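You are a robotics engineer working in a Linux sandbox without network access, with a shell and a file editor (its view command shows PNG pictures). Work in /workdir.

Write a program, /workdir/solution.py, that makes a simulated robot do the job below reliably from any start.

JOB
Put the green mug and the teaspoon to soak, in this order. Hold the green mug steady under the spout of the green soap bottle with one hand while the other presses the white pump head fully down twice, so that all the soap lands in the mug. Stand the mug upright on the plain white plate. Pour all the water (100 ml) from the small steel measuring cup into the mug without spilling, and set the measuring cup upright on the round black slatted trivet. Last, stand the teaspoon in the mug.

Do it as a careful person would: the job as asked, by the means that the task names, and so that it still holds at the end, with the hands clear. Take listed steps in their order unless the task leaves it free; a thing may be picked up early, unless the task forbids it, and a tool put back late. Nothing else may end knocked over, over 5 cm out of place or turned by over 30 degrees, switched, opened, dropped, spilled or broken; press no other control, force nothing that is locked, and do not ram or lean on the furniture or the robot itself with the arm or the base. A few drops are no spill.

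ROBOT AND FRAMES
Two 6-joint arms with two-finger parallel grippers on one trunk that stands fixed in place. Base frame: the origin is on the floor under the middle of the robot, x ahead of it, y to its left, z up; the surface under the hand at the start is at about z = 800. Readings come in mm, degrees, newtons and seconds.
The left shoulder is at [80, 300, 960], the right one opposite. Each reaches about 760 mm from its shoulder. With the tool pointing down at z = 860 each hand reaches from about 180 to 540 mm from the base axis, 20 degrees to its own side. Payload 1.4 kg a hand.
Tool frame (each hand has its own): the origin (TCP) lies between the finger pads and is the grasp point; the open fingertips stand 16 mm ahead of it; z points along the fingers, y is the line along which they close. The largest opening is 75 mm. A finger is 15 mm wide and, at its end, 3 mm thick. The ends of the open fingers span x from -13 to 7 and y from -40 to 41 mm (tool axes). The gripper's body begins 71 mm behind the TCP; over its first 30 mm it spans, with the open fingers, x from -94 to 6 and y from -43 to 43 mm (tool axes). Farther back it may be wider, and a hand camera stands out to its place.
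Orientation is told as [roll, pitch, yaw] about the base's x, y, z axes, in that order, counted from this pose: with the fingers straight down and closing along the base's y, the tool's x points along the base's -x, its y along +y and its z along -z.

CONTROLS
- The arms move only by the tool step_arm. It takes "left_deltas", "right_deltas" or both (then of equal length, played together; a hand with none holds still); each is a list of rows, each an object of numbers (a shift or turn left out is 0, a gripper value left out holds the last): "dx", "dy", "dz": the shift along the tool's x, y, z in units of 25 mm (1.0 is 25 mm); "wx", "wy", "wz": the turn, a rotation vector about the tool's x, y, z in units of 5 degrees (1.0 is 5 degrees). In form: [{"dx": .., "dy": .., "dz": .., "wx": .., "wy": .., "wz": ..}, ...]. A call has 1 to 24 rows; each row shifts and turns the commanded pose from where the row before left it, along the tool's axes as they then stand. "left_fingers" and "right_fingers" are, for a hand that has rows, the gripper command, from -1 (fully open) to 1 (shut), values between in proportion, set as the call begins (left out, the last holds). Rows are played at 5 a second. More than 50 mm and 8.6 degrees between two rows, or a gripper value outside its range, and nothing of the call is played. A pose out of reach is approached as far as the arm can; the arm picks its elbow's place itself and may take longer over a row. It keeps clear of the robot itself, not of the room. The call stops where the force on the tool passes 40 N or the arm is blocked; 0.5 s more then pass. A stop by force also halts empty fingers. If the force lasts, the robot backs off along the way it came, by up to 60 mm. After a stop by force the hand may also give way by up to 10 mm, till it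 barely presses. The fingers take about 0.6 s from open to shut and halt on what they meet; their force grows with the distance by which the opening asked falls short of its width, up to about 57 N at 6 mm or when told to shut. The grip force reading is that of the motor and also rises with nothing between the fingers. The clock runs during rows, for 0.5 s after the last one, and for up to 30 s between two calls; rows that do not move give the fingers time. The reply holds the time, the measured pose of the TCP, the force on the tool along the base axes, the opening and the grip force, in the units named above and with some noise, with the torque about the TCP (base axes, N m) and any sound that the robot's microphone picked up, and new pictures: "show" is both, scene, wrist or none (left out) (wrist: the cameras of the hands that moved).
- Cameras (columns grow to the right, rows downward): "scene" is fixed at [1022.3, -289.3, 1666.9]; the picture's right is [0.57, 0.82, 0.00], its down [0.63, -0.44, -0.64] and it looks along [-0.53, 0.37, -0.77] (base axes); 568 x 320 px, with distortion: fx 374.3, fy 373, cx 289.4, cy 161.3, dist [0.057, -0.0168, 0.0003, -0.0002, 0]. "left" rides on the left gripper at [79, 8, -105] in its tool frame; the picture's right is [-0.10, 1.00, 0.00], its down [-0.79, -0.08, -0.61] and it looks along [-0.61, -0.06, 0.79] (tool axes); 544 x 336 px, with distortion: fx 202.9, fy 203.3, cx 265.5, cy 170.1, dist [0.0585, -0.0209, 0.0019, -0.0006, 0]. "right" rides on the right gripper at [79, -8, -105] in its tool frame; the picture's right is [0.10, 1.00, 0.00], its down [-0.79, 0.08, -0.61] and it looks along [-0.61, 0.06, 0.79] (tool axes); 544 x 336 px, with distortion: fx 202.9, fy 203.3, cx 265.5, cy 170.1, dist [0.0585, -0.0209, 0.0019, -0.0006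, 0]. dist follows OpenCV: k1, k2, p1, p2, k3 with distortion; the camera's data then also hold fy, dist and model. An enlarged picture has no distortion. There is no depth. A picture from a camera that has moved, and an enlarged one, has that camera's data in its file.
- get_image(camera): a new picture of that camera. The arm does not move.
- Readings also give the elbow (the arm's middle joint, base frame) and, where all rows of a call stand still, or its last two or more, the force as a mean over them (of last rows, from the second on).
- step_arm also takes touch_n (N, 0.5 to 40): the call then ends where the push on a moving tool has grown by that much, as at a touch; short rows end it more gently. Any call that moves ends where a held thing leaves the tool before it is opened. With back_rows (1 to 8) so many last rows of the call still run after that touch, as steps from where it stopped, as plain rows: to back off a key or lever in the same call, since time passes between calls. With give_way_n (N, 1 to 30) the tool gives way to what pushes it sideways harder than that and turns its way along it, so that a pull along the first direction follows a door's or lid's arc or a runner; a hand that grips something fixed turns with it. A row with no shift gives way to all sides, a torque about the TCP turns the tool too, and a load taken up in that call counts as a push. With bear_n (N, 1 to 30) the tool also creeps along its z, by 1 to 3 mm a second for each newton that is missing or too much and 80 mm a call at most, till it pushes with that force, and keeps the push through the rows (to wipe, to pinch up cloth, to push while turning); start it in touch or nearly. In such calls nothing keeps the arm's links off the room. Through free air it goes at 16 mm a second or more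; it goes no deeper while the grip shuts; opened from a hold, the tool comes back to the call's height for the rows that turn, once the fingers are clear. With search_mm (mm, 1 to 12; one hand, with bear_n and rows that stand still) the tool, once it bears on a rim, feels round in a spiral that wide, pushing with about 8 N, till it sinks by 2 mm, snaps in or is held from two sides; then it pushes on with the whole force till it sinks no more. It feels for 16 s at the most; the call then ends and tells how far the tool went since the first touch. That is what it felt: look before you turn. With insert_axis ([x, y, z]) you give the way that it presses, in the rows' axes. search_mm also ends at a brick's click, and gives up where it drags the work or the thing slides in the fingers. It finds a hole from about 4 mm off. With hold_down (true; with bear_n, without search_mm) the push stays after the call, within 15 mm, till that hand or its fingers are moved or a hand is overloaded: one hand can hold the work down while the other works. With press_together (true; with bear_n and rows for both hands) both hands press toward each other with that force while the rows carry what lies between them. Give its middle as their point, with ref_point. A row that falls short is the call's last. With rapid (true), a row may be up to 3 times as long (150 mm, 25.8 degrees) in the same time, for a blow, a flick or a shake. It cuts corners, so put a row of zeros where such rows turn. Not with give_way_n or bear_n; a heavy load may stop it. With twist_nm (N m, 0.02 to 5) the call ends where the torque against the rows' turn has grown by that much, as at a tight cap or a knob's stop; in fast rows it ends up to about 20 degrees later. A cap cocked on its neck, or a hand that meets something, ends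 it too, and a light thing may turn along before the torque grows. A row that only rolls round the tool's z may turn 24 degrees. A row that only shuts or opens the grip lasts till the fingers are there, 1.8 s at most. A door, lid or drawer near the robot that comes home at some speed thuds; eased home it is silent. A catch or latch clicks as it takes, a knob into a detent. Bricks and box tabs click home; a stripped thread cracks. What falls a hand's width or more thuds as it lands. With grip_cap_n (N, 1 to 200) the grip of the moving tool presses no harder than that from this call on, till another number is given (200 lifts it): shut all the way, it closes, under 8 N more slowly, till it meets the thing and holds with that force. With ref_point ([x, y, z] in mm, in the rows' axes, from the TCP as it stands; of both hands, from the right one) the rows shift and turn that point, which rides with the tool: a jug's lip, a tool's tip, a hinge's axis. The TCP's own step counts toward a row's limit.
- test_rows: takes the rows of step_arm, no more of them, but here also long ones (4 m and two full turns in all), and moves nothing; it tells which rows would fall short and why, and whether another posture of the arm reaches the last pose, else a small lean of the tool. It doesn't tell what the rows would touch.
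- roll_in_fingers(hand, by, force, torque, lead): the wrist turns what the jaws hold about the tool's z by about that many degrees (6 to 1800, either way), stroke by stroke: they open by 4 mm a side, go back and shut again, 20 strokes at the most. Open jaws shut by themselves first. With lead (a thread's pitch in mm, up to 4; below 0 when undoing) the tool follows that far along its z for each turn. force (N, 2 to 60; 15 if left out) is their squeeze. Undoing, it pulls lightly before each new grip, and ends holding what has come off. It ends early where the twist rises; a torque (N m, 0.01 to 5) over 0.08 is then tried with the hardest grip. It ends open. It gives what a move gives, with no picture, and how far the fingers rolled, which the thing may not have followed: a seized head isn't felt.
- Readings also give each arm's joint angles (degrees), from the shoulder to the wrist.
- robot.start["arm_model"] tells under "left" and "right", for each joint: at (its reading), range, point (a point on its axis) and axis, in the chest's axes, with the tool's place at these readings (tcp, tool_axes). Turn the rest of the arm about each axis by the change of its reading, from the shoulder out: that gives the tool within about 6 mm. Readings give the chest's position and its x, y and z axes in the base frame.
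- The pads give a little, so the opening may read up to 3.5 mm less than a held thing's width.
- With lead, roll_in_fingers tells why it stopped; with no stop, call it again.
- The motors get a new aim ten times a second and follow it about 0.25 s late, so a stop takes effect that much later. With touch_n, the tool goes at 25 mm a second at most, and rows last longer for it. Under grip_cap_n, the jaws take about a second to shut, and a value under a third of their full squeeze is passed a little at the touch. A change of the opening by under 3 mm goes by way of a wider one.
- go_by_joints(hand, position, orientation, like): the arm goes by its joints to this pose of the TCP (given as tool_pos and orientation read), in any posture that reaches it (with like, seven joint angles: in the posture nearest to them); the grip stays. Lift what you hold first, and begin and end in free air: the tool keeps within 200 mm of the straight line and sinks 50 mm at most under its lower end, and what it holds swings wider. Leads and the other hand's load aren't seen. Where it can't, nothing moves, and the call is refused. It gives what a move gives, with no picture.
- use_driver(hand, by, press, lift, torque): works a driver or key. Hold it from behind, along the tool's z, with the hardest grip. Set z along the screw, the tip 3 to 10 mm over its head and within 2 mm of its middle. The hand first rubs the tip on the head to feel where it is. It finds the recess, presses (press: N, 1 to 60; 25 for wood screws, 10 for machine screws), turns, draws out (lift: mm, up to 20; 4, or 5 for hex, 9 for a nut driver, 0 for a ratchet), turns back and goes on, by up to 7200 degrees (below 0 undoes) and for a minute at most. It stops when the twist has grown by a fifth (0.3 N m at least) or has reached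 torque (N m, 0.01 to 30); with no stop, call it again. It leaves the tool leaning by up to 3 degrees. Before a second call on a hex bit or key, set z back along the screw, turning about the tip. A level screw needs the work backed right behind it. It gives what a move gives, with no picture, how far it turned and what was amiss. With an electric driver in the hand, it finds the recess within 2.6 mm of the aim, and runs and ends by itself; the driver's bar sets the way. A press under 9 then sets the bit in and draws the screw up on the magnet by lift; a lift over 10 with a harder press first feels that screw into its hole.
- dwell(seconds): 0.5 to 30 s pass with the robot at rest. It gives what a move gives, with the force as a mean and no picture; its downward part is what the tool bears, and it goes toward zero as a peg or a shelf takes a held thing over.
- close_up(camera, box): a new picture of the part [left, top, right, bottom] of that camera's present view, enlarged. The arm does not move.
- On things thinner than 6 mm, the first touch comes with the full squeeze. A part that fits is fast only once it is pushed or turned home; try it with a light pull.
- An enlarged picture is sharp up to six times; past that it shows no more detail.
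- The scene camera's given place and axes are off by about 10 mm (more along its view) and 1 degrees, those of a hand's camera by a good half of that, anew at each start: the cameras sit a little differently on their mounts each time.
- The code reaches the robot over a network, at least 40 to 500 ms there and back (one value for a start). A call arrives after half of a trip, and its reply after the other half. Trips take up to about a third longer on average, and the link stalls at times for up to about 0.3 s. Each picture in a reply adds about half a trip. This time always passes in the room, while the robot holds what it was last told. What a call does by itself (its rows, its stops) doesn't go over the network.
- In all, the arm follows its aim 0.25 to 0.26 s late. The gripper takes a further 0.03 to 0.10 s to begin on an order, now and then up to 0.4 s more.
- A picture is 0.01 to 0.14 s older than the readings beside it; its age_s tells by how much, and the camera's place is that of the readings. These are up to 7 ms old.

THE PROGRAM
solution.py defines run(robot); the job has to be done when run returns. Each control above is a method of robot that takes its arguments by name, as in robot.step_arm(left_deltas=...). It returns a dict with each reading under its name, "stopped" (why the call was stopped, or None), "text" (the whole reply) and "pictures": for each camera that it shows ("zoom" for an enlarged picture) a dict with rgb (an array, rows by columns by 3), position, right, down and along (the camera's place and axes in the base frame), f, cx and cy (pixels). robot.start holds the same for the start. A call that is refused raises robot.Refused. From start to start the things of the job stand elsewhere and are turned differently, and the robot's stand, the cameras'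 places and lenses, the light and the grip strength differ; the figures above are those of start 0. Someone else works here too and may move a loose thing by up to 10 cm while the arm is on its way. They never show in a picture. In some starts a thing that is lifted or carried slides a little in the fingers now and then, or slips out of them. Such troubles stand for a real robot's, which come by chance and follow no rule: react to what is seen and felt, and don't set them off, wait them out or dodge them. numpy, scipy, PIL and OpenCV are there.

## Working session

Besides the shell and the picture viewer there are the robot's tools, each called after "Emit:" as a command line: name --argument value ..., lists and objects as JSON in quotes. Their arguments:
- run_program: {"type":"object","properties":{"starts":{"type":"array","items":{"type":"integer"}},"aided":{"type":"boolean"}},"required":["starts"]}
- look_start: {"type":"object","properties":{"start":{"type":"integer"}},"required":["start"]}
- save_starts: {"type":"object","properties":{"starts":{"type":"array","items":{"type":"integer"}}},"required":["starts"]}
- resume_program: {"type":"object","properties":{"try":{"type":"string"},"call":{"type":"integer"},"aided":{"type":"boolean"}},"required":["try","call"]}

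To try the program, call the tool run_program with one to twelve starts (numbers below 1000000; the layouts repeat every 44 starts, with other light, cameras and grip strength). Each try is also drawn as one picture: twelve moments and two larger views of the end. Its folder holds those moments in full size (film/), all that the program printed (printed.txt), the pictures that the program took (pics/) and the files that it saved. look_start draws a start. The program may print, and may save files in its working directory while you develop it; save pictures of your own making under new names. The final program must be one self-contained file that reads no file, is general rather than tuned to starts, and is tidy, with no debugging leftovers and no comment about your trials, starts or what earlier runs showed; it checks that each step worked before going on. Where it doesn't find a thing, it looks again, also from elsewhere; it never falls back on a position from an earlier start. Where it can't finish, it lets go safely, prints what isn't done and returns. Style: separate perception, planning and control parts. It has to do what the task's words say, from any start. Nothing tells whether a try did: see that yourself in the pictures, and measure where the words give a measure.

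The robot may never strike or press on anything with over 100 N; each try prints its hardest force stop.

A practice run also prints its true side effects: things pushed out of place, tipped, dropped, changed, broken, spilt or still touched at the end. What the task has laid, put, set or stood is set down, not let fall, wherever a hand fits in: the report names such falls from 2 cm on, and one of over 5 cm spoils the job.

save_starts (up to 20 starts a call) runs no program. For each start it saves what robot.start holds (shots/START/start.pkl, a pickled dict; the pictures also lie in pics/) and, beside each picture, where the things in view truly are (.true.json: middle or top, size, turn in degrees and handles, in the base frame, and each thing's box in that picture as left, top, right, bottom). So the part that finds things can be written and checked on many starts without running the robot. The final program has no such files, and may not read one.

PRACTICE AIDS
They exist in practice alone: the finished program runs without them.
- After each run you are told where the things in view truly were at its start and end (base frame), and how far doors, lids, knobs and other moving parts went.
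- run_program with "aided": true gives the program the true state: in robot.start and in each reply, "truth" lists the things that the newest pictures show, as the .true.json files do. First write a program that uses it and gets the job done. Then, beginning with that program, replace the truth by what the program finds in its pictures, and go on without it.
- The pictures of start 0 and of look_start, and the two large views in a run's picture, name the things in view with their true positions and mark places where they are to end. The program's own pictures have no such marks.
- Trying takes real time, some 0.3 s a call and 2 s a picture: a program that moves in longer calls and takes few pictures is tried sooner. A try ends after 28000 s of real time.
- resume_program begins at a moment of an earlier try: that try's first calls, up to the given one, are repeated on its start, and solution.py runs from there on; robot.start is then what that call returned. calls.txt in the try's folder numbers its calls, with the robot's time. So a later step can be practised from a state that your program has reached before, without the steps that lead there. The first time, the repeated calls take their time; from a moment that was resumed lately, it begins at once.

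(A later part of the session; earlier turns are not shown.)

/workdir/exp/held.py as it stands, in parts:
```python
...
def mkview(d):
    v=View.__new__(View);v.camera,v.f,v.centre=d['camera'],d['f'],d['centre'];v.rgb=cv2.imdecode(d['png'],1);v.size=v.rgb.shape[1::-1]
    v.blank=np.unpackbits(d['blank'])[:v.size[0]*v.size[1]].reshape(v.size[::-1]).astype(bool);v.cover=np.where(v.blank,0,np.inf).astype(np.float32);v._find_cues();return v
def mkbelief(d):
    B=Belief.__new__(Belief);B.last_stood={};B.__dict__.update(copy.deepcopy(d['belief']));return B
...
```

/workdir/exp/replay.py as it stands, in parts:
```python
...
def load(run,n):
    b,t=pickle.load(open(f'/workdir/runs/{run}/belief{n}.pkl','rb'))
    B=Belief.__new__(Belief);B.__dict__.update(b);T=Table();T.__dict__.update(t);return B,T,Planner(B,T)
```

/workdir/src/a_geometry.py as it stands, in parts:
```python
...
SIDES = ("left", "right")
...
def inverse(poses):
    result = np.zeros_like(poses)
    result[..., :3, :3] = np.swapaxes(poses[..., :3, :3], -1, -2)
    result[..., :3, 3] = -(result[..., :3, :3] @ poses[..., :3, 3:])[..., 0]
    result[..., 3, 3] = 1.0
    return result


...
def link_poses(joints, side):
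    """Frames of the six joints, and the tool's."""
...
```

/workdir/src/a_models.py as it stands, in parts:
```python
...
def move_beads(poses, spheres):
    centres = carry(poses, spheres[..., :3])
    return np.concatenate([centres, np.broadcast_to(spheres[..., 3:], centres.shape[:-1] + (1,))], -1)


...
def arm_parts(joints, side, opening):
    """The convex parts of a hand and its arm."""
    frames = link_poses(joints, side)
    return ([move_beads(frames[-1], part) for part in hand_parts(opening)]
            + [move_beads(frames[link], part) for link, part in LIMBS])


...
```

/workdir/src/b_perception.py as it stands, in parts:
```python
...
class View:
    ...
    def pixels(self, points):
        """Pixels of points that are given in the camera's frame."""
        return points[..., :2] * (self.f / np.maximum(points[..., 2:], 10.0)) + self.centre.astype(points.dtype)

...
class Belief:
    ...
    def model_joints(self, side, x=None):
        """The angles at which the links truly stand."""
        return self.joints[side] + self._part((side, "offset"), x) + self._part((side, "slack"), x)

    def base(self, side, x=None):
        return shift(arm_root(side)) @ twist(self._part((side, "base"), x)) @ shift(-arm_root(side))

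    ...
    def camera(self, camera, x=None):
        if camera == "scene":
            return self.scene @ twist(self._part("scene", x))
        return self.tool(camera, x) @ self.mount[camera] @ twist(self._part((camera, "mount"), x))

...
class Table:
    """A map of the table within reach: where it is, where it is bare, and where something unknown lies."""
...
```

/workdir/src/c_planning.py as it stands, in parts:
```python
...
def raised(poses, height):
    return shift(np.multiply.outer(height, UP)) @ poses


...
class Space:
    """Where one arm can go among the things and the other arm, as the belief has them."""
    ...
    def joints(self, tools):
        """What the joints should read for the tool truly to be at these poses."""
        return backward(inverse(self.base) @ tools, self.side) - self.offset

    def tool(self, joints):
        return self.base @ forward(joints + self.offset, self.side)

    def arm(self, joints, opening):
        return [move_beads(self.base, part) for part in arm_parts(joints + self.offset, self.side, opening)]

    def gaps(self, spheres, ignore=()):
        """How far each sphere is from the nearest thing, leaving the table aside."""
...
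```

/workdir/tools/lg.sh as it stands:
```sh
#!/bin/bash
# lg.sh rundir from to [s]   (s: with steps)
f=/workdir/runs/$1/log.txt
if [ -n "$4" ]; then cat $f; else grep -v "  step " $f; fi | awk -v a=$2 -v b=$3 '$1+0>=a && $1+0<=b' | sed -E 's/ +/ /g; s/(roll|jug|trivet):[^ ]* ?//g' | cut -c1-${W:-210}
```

```bash
cd /workdir; grep -n "MOVED kitchen" runs/053_start229/log.txt | head; t=$(grep "MOVED kitchen" runs/053_start229/log.txt | head -1 | awk '{print int($1)}'); W=170 tools/lg.sh 053_start229 $((t-22)) $((t+14)) s; grep "have roll" runs/053_start229/log.txt; grep -l "MOVED kitchen" runs/*/log.txt
```

```text
341: 512.3 MOVED kitchen roll [ 6. -7. -6.] -1.0
343: 514.5 MOVED kitchen roll [ 2. -3.  6.] 0.0
 490.7 view 87 right bottle:0.76/0.5/0 plate:0.72/0.5/0 mug:0.60/0.4/0 
 490.7 view 88 scene bottle:0.64/0.6/0 plate:0.81/0.8/0 mug:0.75/0.9/0 spoon:0.41/1.0/0 
 490.7 check right {'spoon': True, 'mug': True} | spoon err[-1 -3 -1] y-27 tilt 87/89 | mug err[-2 -1 0] y0 tilt 0/0
 494.0 step r 5 [ 405.8 -423.9 1032.3] w 7.1 F [ 1.7 -0.3 2.4] 
 495.9 step r 4 [ 404.9 -425.5 1034.1] w 7.1 F [-1.2 3.6 -1.6] 
 497.3 step r 2 [ 405.7 -426.1 1035.8] w 7.1 F [ 0.4 -0.4 -0.3] 
 497.3 settled right miss 1.7 W 0.4
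 498.6 view 89 right bottle:0.80/0.6/0 plate:0.56/0.5/0 mug:?0.57/0.4/0,0.61/0.4/0 
 498.6 view 90 scene bottle:0.63/0.6/0 plate:0.81/0.8/0 mug:0.76/0.9/1 spoon:0.61/1.0/0 
 498.6 check right {'spoon': True, 'mug': True} | spoon err[ 0 -2 -2] y39 tilt 90/92 | mug err[-3 -1 0] y0 tilt 0/0
 501.7 step r 4 [ 405.4 -425.4 1034. ] w 7.1 F [ 2.2 -3.1 1.7] 
 503.1 step r 2 [ 405.6 -425.9 1035.3] w 7.1 F [ 0.5 1.1 -0.4] 
 503.1 settled right miss 0.8 W 0.1
 506.0 step r 9 [ 405.6 -425.5 987.2] w 7.1 F [-0.5 -0.7 1. ] 
 507.4 step r 2 [ 404.4 -426.1 987. ] w 7.1 F [-0.1 2.2 -0.6] 
 508.8 step r 2 [ 404.8 -424.9 988.9] w 7.1 F [-2.3 2.4 -0.9] 
 508.8 settled right miss 0.9 W 0.4
 512.3 MOVED mug [ 4. -5. 0.] 0.0
 512.3 MOVED kitchen roll [ 6. -7. -6.] -1.0
 512.3 step r 12 [ 414.9 -436.1 954.9] w 7.1 F [0.4 1. 5.4] 
 514.5 MOVED kitchen roll [ 2. -3. 6.] 0.0
 514.5 step r 6 [ 405.7 -426.6 938.3] w 26.2 F [ 0.9 -0.1 1.7] 
 518.0 step r 12 [ 385.3 -444.5 960.9] w 26.2 F [-0.2 0.9 -1.7] 
 520.6 step r 8 [ 386. -445.3 1019.1] w 26.2 F [ 0.4 1. -2. ] 
 520.6 route right 1 m26 gaps [28.4 60. ] to [-39. -33.7 100.5 68.2 2.9 2.9]
 524.5 step r 14 [ 322.4 -414.9 1067.1] w 26.2 F [ 0.1 -0.9 0.4] 
  96.2   have roll [ 369.8 -652.3] 0 True 
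runs/053_start229/log.txt
```

```bash
cd /workdir/exp; cat > armdraw.py <<'E'
from held import *
import c_planning as cp
run,n=sys.argv[1],int(sys.argv[2])
d=pickle.load(open(f'/workdir/runs/{run}/track{n:03d}.pkl','rb'));B=mkbelief(d);v=mkview(d);eye=inverse(B.camera(d['camera']))
sc=float(sys.argv[3]) if len(sys.argv)>3 else 1.5
im=cv2.resize(v.rgb,None,fx=sc,fy=sc,interpolation=cv2.INTER_CUBIC)
im=np.uint8(255*(im/255.)**0.55)
for sd in SIDES:
    for part in arm_parts(B.model_joints(sd),sd,B.opening[sd]):
        p=move_beads(eye@B.base(sd),part)
        for c,r in zip(v.pixels(p[:,:3]),p[:,3]*v.f/p[:,2]): cv2.circle(im,tuple(np.int32(c*sc)),int(max(r*sc,1)),(255,0,0),1,cv2.LINE_AA)
cv2.imwrite('/workdir/view/a.png',im[...,::-1])
sd='right';print(B.joints[sd]);print(B.tool(sd))
if 'roll' in B.anchor:
  sp=cp.Space(B,Table(),sd,without=[k for k in B.anchor if k!='roll'],other_arm=False)
  for h in(0,-50,-80,-100):
    q=sp.joints(cp.raised(B.tool(sd),h)[None]);print(h,q,[int(sp.gaps(p).min()) for p in sp.arm(q,7)],link_poses(q,sd)[4][0,:3,3],link_poses(q,sd)[2][0,:3,3])
E
python3 armdraw.py 053_start229 90 2; sed -n '/^def link_poses/,/^def forward/p' ../src/a_geometry.py; grep -n "WRIST_TO_TCP\|^ARM\|^LINK\|^CHAIN" ../src/a_geometry.py | head
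```

```text
[-45.1  14.4  96.8  69.4  50.  -88.8]
[[   0.5    0.7    0.5  402.1]
 [   0.5   -0.7    0.5 -428.8]
 [   0.8    0.    -0.7 1032.8]
 [   0.     0.     0.     1. ]]
0 [[-45.1  14.4  96.8  69.4  50.  -88.8]] [60, 60, 40, 51, 60, 58, 60, 60, 60] [ 296.7 -537.3 1109. ] [ 120.6 -360.8 1215.7]
-50 [[-45.1  16.7 105.4  58.5  50.  -88.8]] [60, 60, 40, 34, 60, 28, 60, 60, 60] [ 296.2 -536.9 1059.2] [ 127.8 -368.  1212.8]
-80 [[-45.1  19.1 109.6  52.   50.  -88.7]] [60, 60, 40, 32, 60, 22, 60, 60, 60] [ 295.9 -536.7 1029.3] [ 135.  -375.2 1209.5]
-100 [[-45.1  21.  111.9  47.7  50.  -88.7]] [60, 60, 40, 32, 60, 22, 60, 60, 60] [ 295.7 -536.6 1009.5] [ 140.9 -381.2 1206.5]
def link_poses(joints, side):
    """Frames of the six joints, and the tool's."""
    q = np.moveaxis(np.asarray(joints, float), -1, 0)
    base = shift(arm_root(side)) @ turn("z", q[0])
    upper = base @ shift([SHOULDER_OFFSET, 0, 0]) @ turn("y", q[1])
    fore = upper @ shift([0, 0, UPPER_ARM]) @ turn("y", q[2] - 90.0)
    pitch = fore @ shift(FOREARM) @ turn("y", q[3] - 90.0)
    wrist = pitch @ shift([0, 0, -WRIST_LINK]) @ turn("x", q[4])
    roll = wrist @ turn("z", q[5])
    return base, upper, fore, pitch, wrist, roll, roll @ FINGERS_DOWN @ shift(WRIST_TO_TCP)


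def forward(joints, side):
140:WRIST_TO_TCP = np.array([44.0, 0.0, 166.3])
165:    return base, upper, fore, pitch, wrist, roll, roll @ FINGERS_DOWN @ shift(WRIST_TO_TCP)
174:    wrist = carry(poses, -WRIST_TO_TCP) - arm_root(side)
```

View /workdir/view/a.png

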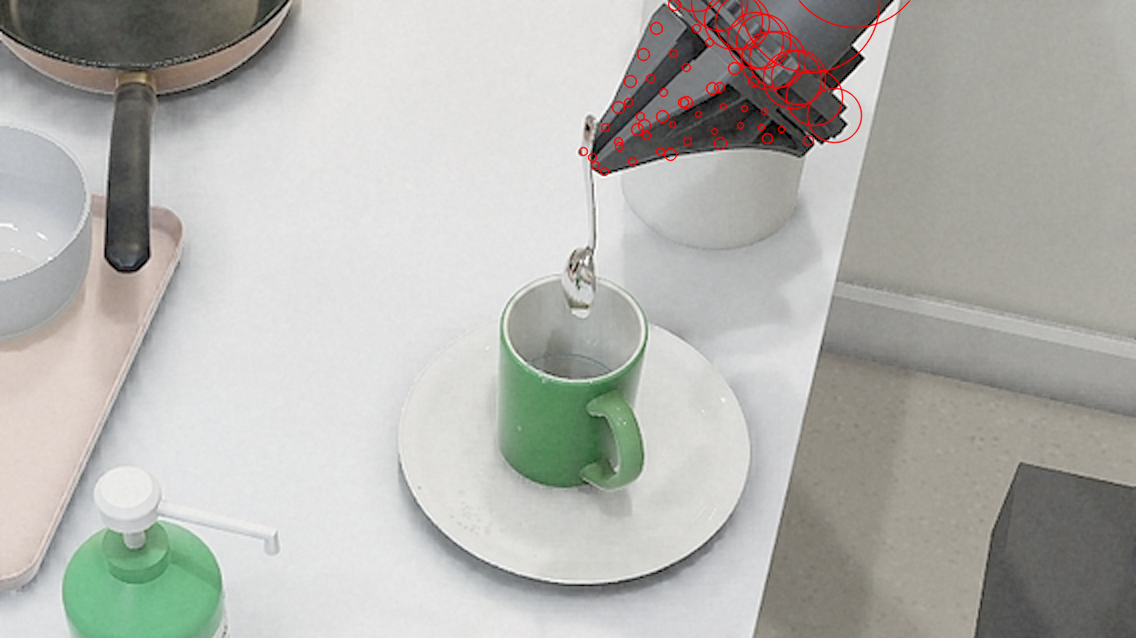

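```bash
cd /workdir && wc -l src/*.py && cat src/a_geometry.py src/a_models.py
```

```text
   212 src/a_geometry.py
    93 src/a_models.py
   713 src/b_perception.py
   631 src/c_planning.py
   240 src/d_control.py
   569 src/e_job.py
  2458 total
"""Soak a mug and a teaspoon: soap, plate, water, trivet, spoon.

The file has five parts: geometry, perception, planning, control and the job itself.
Lengths are in mm, angles in degrees, forces in N. Poses are 4x4 matrices in the base frame.
"""
from collections import Counter
from contextlib import suppress
from dataclasses import dataclass, field, replace
from itertools import product

import cv2
import numpy as np
from scipy.spatial.distance import cdist
from scipy.spatial.transform import Rotation

# ======================================================================================
# GEOMETRY: poses, the arms, the things of the job
# ======================================================================================

TABLE_Z = 800.0
SIDES = ("left", "right")
SIGN = {"left": 1.0, "right": -1.0}
UP = np.array([0.0, 0.0, 1.0])


class Trouble(Exception):
    """A step did not work out; it may be tried again."""


class GiveUp(Exception):
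    """The job cannot be finished."""


def other_side(side):
    return "right" if side == "left" else "left"


def wrap(angle):
    return (np.asarray(angle) + 180.0) % 360.0 - 180.0


def length(vectors):
    return np.linalg.norm(vectors, axis=-1)


def direction(azimuth):
    """Horizontal unit vectors."""
    a = np.radians(azimuth)
    return np.stack([np.cos(a), np.sin(a), np.zeros_like(a)], -1)


def azimuth_of(vectors):
    return np.degrees(np.arctan2(vectors[..., 1], vectors[..., 0]))


def shift(offset):
    offset = np.asarray(offset, float)
    result = np.tile(np.eye(4), offset.shape[:-1] + (1, 1))
    result[..., :3, 3] = offset
    return result


def turn(axis, angle):
    """Turn about the x, y or z axis."""
    angle = np.radians(np.asarray(angle, float))
    i, j = {"x": (1, 2), "y": (2, 0), "z": (0, 1)}[axis]
    result = np.tile(np.eye(4), angle.shape + (1, 1))
    result[..., i, i] = result[..., j, j] = np.cos(angle)
    result[..., j, i] = np.sin(angle)
    result[..., i, j] = -np.sin(angle)
    return result


def twist(six):
    """Pose from a shift and a rotation vector."""
    six = np.asarray(six, float)
    result = shift(six[..., :3])
    matrices = Rotation.from_rotvec(np.radians(six[..., 3:]).reshape(-1, 3)).as_matrix()
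    result[..., :3, :3] = matrices.reshape(six.shape[:-1] + (3, 3))
    return result


def untwist(poses):
    """Shift and rotation vector of a pose."""
    vectors = Rotation.from_matrix(poses[..., :3, :3].reshape(-1, 3, 3)).as_rotvec()
    return np.concatenate([poses[..., :3, 3], np.degrees(vectors).reshape(poses.shape[:-2] + (3,))], -1)


def inverse(poses):
    result = np.zeros_like(poses)
    result[..., :3, :3] = np.swapaxes(poses[..., :3, :3], -1, -2)
    result[..., :3, 3] = -(result[..., :3, :3] @ poses[..., :3, 3:])[..., 0]
    result[..., 3, 3] = 1.0
    return result


def carry(poses, points):
    """Points given in a frame, seen from the frame's parent."""
    points = np.asarray(points, float)
    if points.ndim == 1:
        return poses[..., :3, :3] @ points + poses[..., :3, 3]
    return points @ np.swapaxes(poses[..., :3, :3], -1, -2) + poses[..., None, :3, 3]


def standing(x, y, yaw=0.0, z=TABLE_Z):
    """Pose of a thing that stands upright."""
    x, y, yaw, z = np.broadcast_arrays(x, y, yaw, z)
    return shift(np.stack([x, y, z], -1)) @ turn("z", yaw)


def yaw_of(poses):
    return azimuth_of(poses[..., :3, 0])


def lean_of(poses):
    return np.degrees(np.arccos(np.clip(poses[..., 2, 2], -1.0, 1.0)))


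def on_table(pose):
    return pose[2, 3] < TABLE_Z + 4.0 and lean_of(pose) < 3.0


def stood_up(poses, level):
    """Where things with these poses stand once they are let go on a level."""
    return standing(poses[..., 0, 3], poses[..., 1, 3], yaw_of(poses), level)


def between(first, last, count):
    """Evenly spaced poses on the straight way from one pose to another."""
    return first @ twist(np.linspace(0.0, 1.0, count)[:, None] * untwist(inverse(first) @ last))


# ---- The arm. Joints: base yaw, shoulder, elbow, wrist pitch, wrist side, roll. ----

FINGERS_DOWN = np.diag([-1.0, 1.0, -1.0, 1.0])
UPPER_ARM = 264.0
FOREARM = np.array([245.0, 0.0, 60.0])
SHOULDER_OFFSET = 20.0
WRIST_LINK = 74.0
WRIST_TO_TCP = np.array([44.0, 0.0, 166.3])
JOINT_LOW = np.array([-130.0, -86.0, 16.0, -87.0, -87.0, -117.0])
JOINT_HIGH = np.array([130.0, 116.0, 173.0, 87.0, 87.0, 117.0])
STIFFNESS = np.array([80.0, 80.0, 80.0, 10.0, 10.0, 10.0])
DEADBAND = np.array([0.2, 0.55, 0.48, 0.4, 0.4, 0.35])


def arm_root(side):
    return np.array([60.0, 300.0 * SIGN[side], 960.0])


def pointing(position, heading, tilt):
    """Tool pose whose fingers close level and tilt from straight down toward a heading."""
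    return shift(position) @ turn("z", heading) @ turn("y", -np.asarray(tilt, float)) @ FINGERS_DOWN


def link_poses(joints, side):
    """Frames of the six joints, and the tool's."""
    q = np.moveaxis(np.asarray(joints, float), -1, 0)
    base = shift(arm_root(side)) @ turn("z", q[0])
    upper = base @ shift([SHOULDER_OFFSET, 0, 0]) @ turn("y", q[1])
    fore = upper @ shift([0, 0, UPPER_ARM]) @ turn("y", q[2] - 90.0)
    pitch = fore @ shift(FOREARM) @ turn("y", q[3] - 90.0)
    wrist = pitch @ shift([0, 0, -WRIST_LINK]) @ turn("x", q[4])
    roll = wrist @ turn("z", q[5])
    return base, upper, fore, pitch, wrist, roll, roll @ FINGERS_DOWN @ shift(WRIST_TO_TCP)


def forward(joints, side):
    return link_poses(joints, side)[-1]


def backward(poses, side):
    """Joint angles for tool poses; NaN where the wrist is out of reach."""
    wrist = carry(poses, -WRIST_TO_TCP) - arm_root(side)
    yaw = azimuth_of(wrist)
    hand = turn("z", -yaw) @ poses @ FINGERS_DOWN
    pitch = np.arctan2(hand[..., 0, 2], hand[..., 2, 2])
    sideways = np.degrees(np.arcsin(np.clip(-hand[..., 1, 2], -1.0, 1.0)))
    roll = np.degrees(np.arctan2(hand[..., 1, 0], hand[..., 1, 1]))
    out = length(wrist[..., :2]) - SHOULDER_OFFSET + WRIST_LINK * np.sin(pitch)
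    up = wrist[..., 2] + WRIST_LINK * np.cos(pitch)
    fore = length(FOREARM)
    cosine = (out ** 2 + up ** 2 - UPPER_ARM ** 2 - fore ** 2) / (2.0 * UPPER_ARM * fore)
    bend = np.arccos(np.where(np.abs(cosine) <= 1.0, cosine, np.nan))
    shoulder = np.degrees(np.arctan2(out, up) - np.arctan2(fore * np.sin(bend), UPPER_ARM + fore * np.cos(bend)))
    elbow = np.degrees(bend + np.arctan2(FOREARM[2], FOREARM[0]))
    return np.stack([yaw, shoulder, elbow, wrap(np.degrees(pitch) + 180.0 - shoulder - elbow), sideways, roll], -1)


def joint_room(joints):
    """Degrees left to the nearest joint limit; negative where there is no solution."""
    room = np.minimum(joints - JOINT_LOW, JOINT_HIGH - joints).min(-1)
    return np.where(np.isnan(room), -99.0, room)


def joint_sag(joints, side, point, weight):
    """How far the soft joints give under a weight that hangs at a point of the tool."""
    *frames, tool = link_poses(joints, side)
    where = carry(tool, point)
    torques = [(np.cross(where - frame[..., :3, 3], -UP) * frame[..., :3, axis]).sum(-1)
               for frame, axis in zip(frames, (2, 1, 1, 1, 0, 2))]
    return np.degrees(np.stack(torques, -1) / 1000.0 / STIFFNESS) * np.asarray(weight)[..., None]


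def read_joints(reply, side):
    rotation = Rotation.from_euler("xyz", reply[side + "_orientation"], degrees=True)
    tool = twist(np.r_[reply[side + "_tool_pos"], np.degrees(rotation.as_rotvec())]) @ FINGERS_DOWN
    joints = backward(tool, side)
    if np.isnan(joints).any() or joints[2] < 30.0:
        a, sign = reply[side + "_joint angles"], SIGN[side]
        joints = np.array([-sign * a[0], a[1], a[3], a[4], sign * (a[5] - 90.0), sign * a[6]])
    return joints
from a_geometry import *  # dev-only

# ---- Solids: upright drums (radius, bottom, top) and beads (x, y, z, radius). ----


def spaced(points, count):
    """Evenly spaced points on a line through the given ones."""
    points = np.asarray(points, float)
    way = np.r_[0.0, np.cumsum(length(np.diff(points, axis=0)))]
    return np.stack([np.interp(np.linspace(0.0, way[-1], count), way, column) for column in points.T], -1)


def beads(points, count, radius):
    return np.c_[spaced(points, count), np.full(count, float(radius))]


def arc(radius, height, first=-180.0, last=180.0):
    return radius * direction(np.linspace(first, last, 73)) + height * UP


def move_beads(poses, spheres):
    centres = carry(poses, spheres[..., :3])
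    return np.concatenate([centres, np.broadcast_to(spheres[..., 3:], centres.shape[:-1] + (1,))], -1)


def finger_beads(opening, sign):
    ridges = (beads([(4, 2, 14), (4, 2, -64)], 6, 2), beads([(-5, 2, 14), (-58, 4, -42), (-92, 4, -54)], 8, 2),
              beads([(3, 5, -12), (3, 22, -54), (3, 22, -64)], 5, 3), beads([(-28, 8, -12), (-57, 16, -43), (-91, 21, -60)], 4, 3))
    return (np.vstack(ridges) + [0, opening / 2.0, 0, 0]) * [1, sign, 1, 1]


PALM = np.vstack([beads([(-6, y, -78), (-82, y, -78)], 4, 14) for y in (-31, 0, 31)])
MOTOR = beads([(-44, 0, -108), (-44, 0, -166)], 3, 34)
CAMERA_STALK = np.vstack([beads([(0, 0, -117), (56, 0, -117)], 4, 12), [(84, 0, -113, 23)]])
LIMBS = ((4, beads([(0, 0, 20), (0, 0, 74)], 2, 42)), (2, beads([(0, 0, 0), (60, 0, 60)], 2, 46)),
         (2, beads([(95, 0, 60), (215, 0, 60)], 4, 36)), (1, beads([(0, 0, 60), (0, 0, 225)], 4, 42)))
FINGERTIP, PINCH = np.array([5.0, 0.0, 15.0]), np.array([0.0, 0.0, 8.0])
BEAM_MIDDLE, BEAM_HALF = np.array([40.0, 0.0, 755.0]), np.array([125.0, 440.0, 107.0])
MAST = (-35.0, 0.0, 30.0, 850.0, 2000.0)


def hand_parts(opening):
    """The convex parts of a hand, in its tool frame."""
    return [finger_beads(opening, 1), finger_beads(opening, -1), PALM, MOTOR, CAMERA_STALK]


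def arm_parts(joints, side, opening):
    """The convex parts of a hand and its arm."""
    frames = link_poses(joints, side)
    return ([move_beads(frames[-1], part) for part in hand_parts(opening)]
            + [move_beads(frames[link], part) for link, part in LIMBS])


@dataclass
class Solid:
    drums: tuple = ()
    beads: np.ndarray = field(default_factory=lambda: np.zeros((0, 4)))

    def parts(self):
        """The convex parts, each as beads."""
        drums = [np.vstack([beads(arc(radius, height), 13, 0)[1:] for height in (bottom, (bottom + top) / 2, top)])
                 for radius, bottom, top in self.drums]
        return drums + ([self.beads] if len(self.beads) else [])

    def filled(self):
        """All the beads, with big ones that fill the drums."""
        cores = [(0.0, 0.0, height, size) for radius, bottom, top in self.drums
                 for size in [min(radius, (top - bottom) / 2.0)] for height in (bottom + size, top - size)]
        return np.vstack(self.parts() + cores)


# Each thing's frame: origin under its axis (the spoon's: under its bowl), x toward its handle or spout.
MUG_RADIUS, MUG_HEIGHT, MUG_FLOOR = 39.0, 95.0, 6.0
CUP_RADIUS, CUP_HEIGHT = 39.0, 52.0
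MUG_HANDLE = np.array([(42, 0, 80), (54, 0, 82), (65, 0, 76), (71, 0, 65), (71, 0, 52), (65, 0, 37), (54, 0, 25), (42, 0, 18)])
SPOON_HANDLE = np.array([(22, 0, 10), (37, 0, 13), (52, 0, 12), (72, 0, 7.2), (95, 0, 3.2), (116, 0, 2.8)])
SPOON_TIP = np.array([-23.0, 0.0, 8.0])
PUMP_TOP, NOZZLE = np.array([0.0, 0.0, 176.0]), np.array([71.0, 0.0, 153.0])
PUMP_STROKE = 13.0
CARRIED = ("mug", "cup", "spoon")
# The upper faces of the supports: radii, and the heights at them.
PROFILES = {"plate": ((0.0, 62.0, 100.0), (6.5, 6.5, 19.0)), "trivet": ((0.0, 90.0), (18.0, 18.0))}

SOLIDS = {
    "mug": Solid(((MUG_RADIUS, 0, MUG_HEIGHT),), beads(MUG_HANDLE, 8, 8)),
    "cup": Solid(((CUP_RADIUS, 0, CUP_HEIGHT),), beads([(48, 0, 49), (117, 0, 49)], 6, 10)),
    "spoon": Solid((), np.vstack([beads(SPOON_HANDLE, 8, 4), beads([(-10, 0, 6), (10, 0, 6)], 2, 13)])),
    "bottle": Solid(((40, 0, 108), (17, 108, 176)), beads([(20, 0, 168), (71, 0, 168), (71, 0, 157)], 8, 4)),
    "plate": Solid(((100, 0, 20),)),
    "trivet": Solid(((90, 0, 18),)),
    "roll": Solid(((56, 0, 230),)),
    "jug": Solid(((62, 0, 145),)),
}
```

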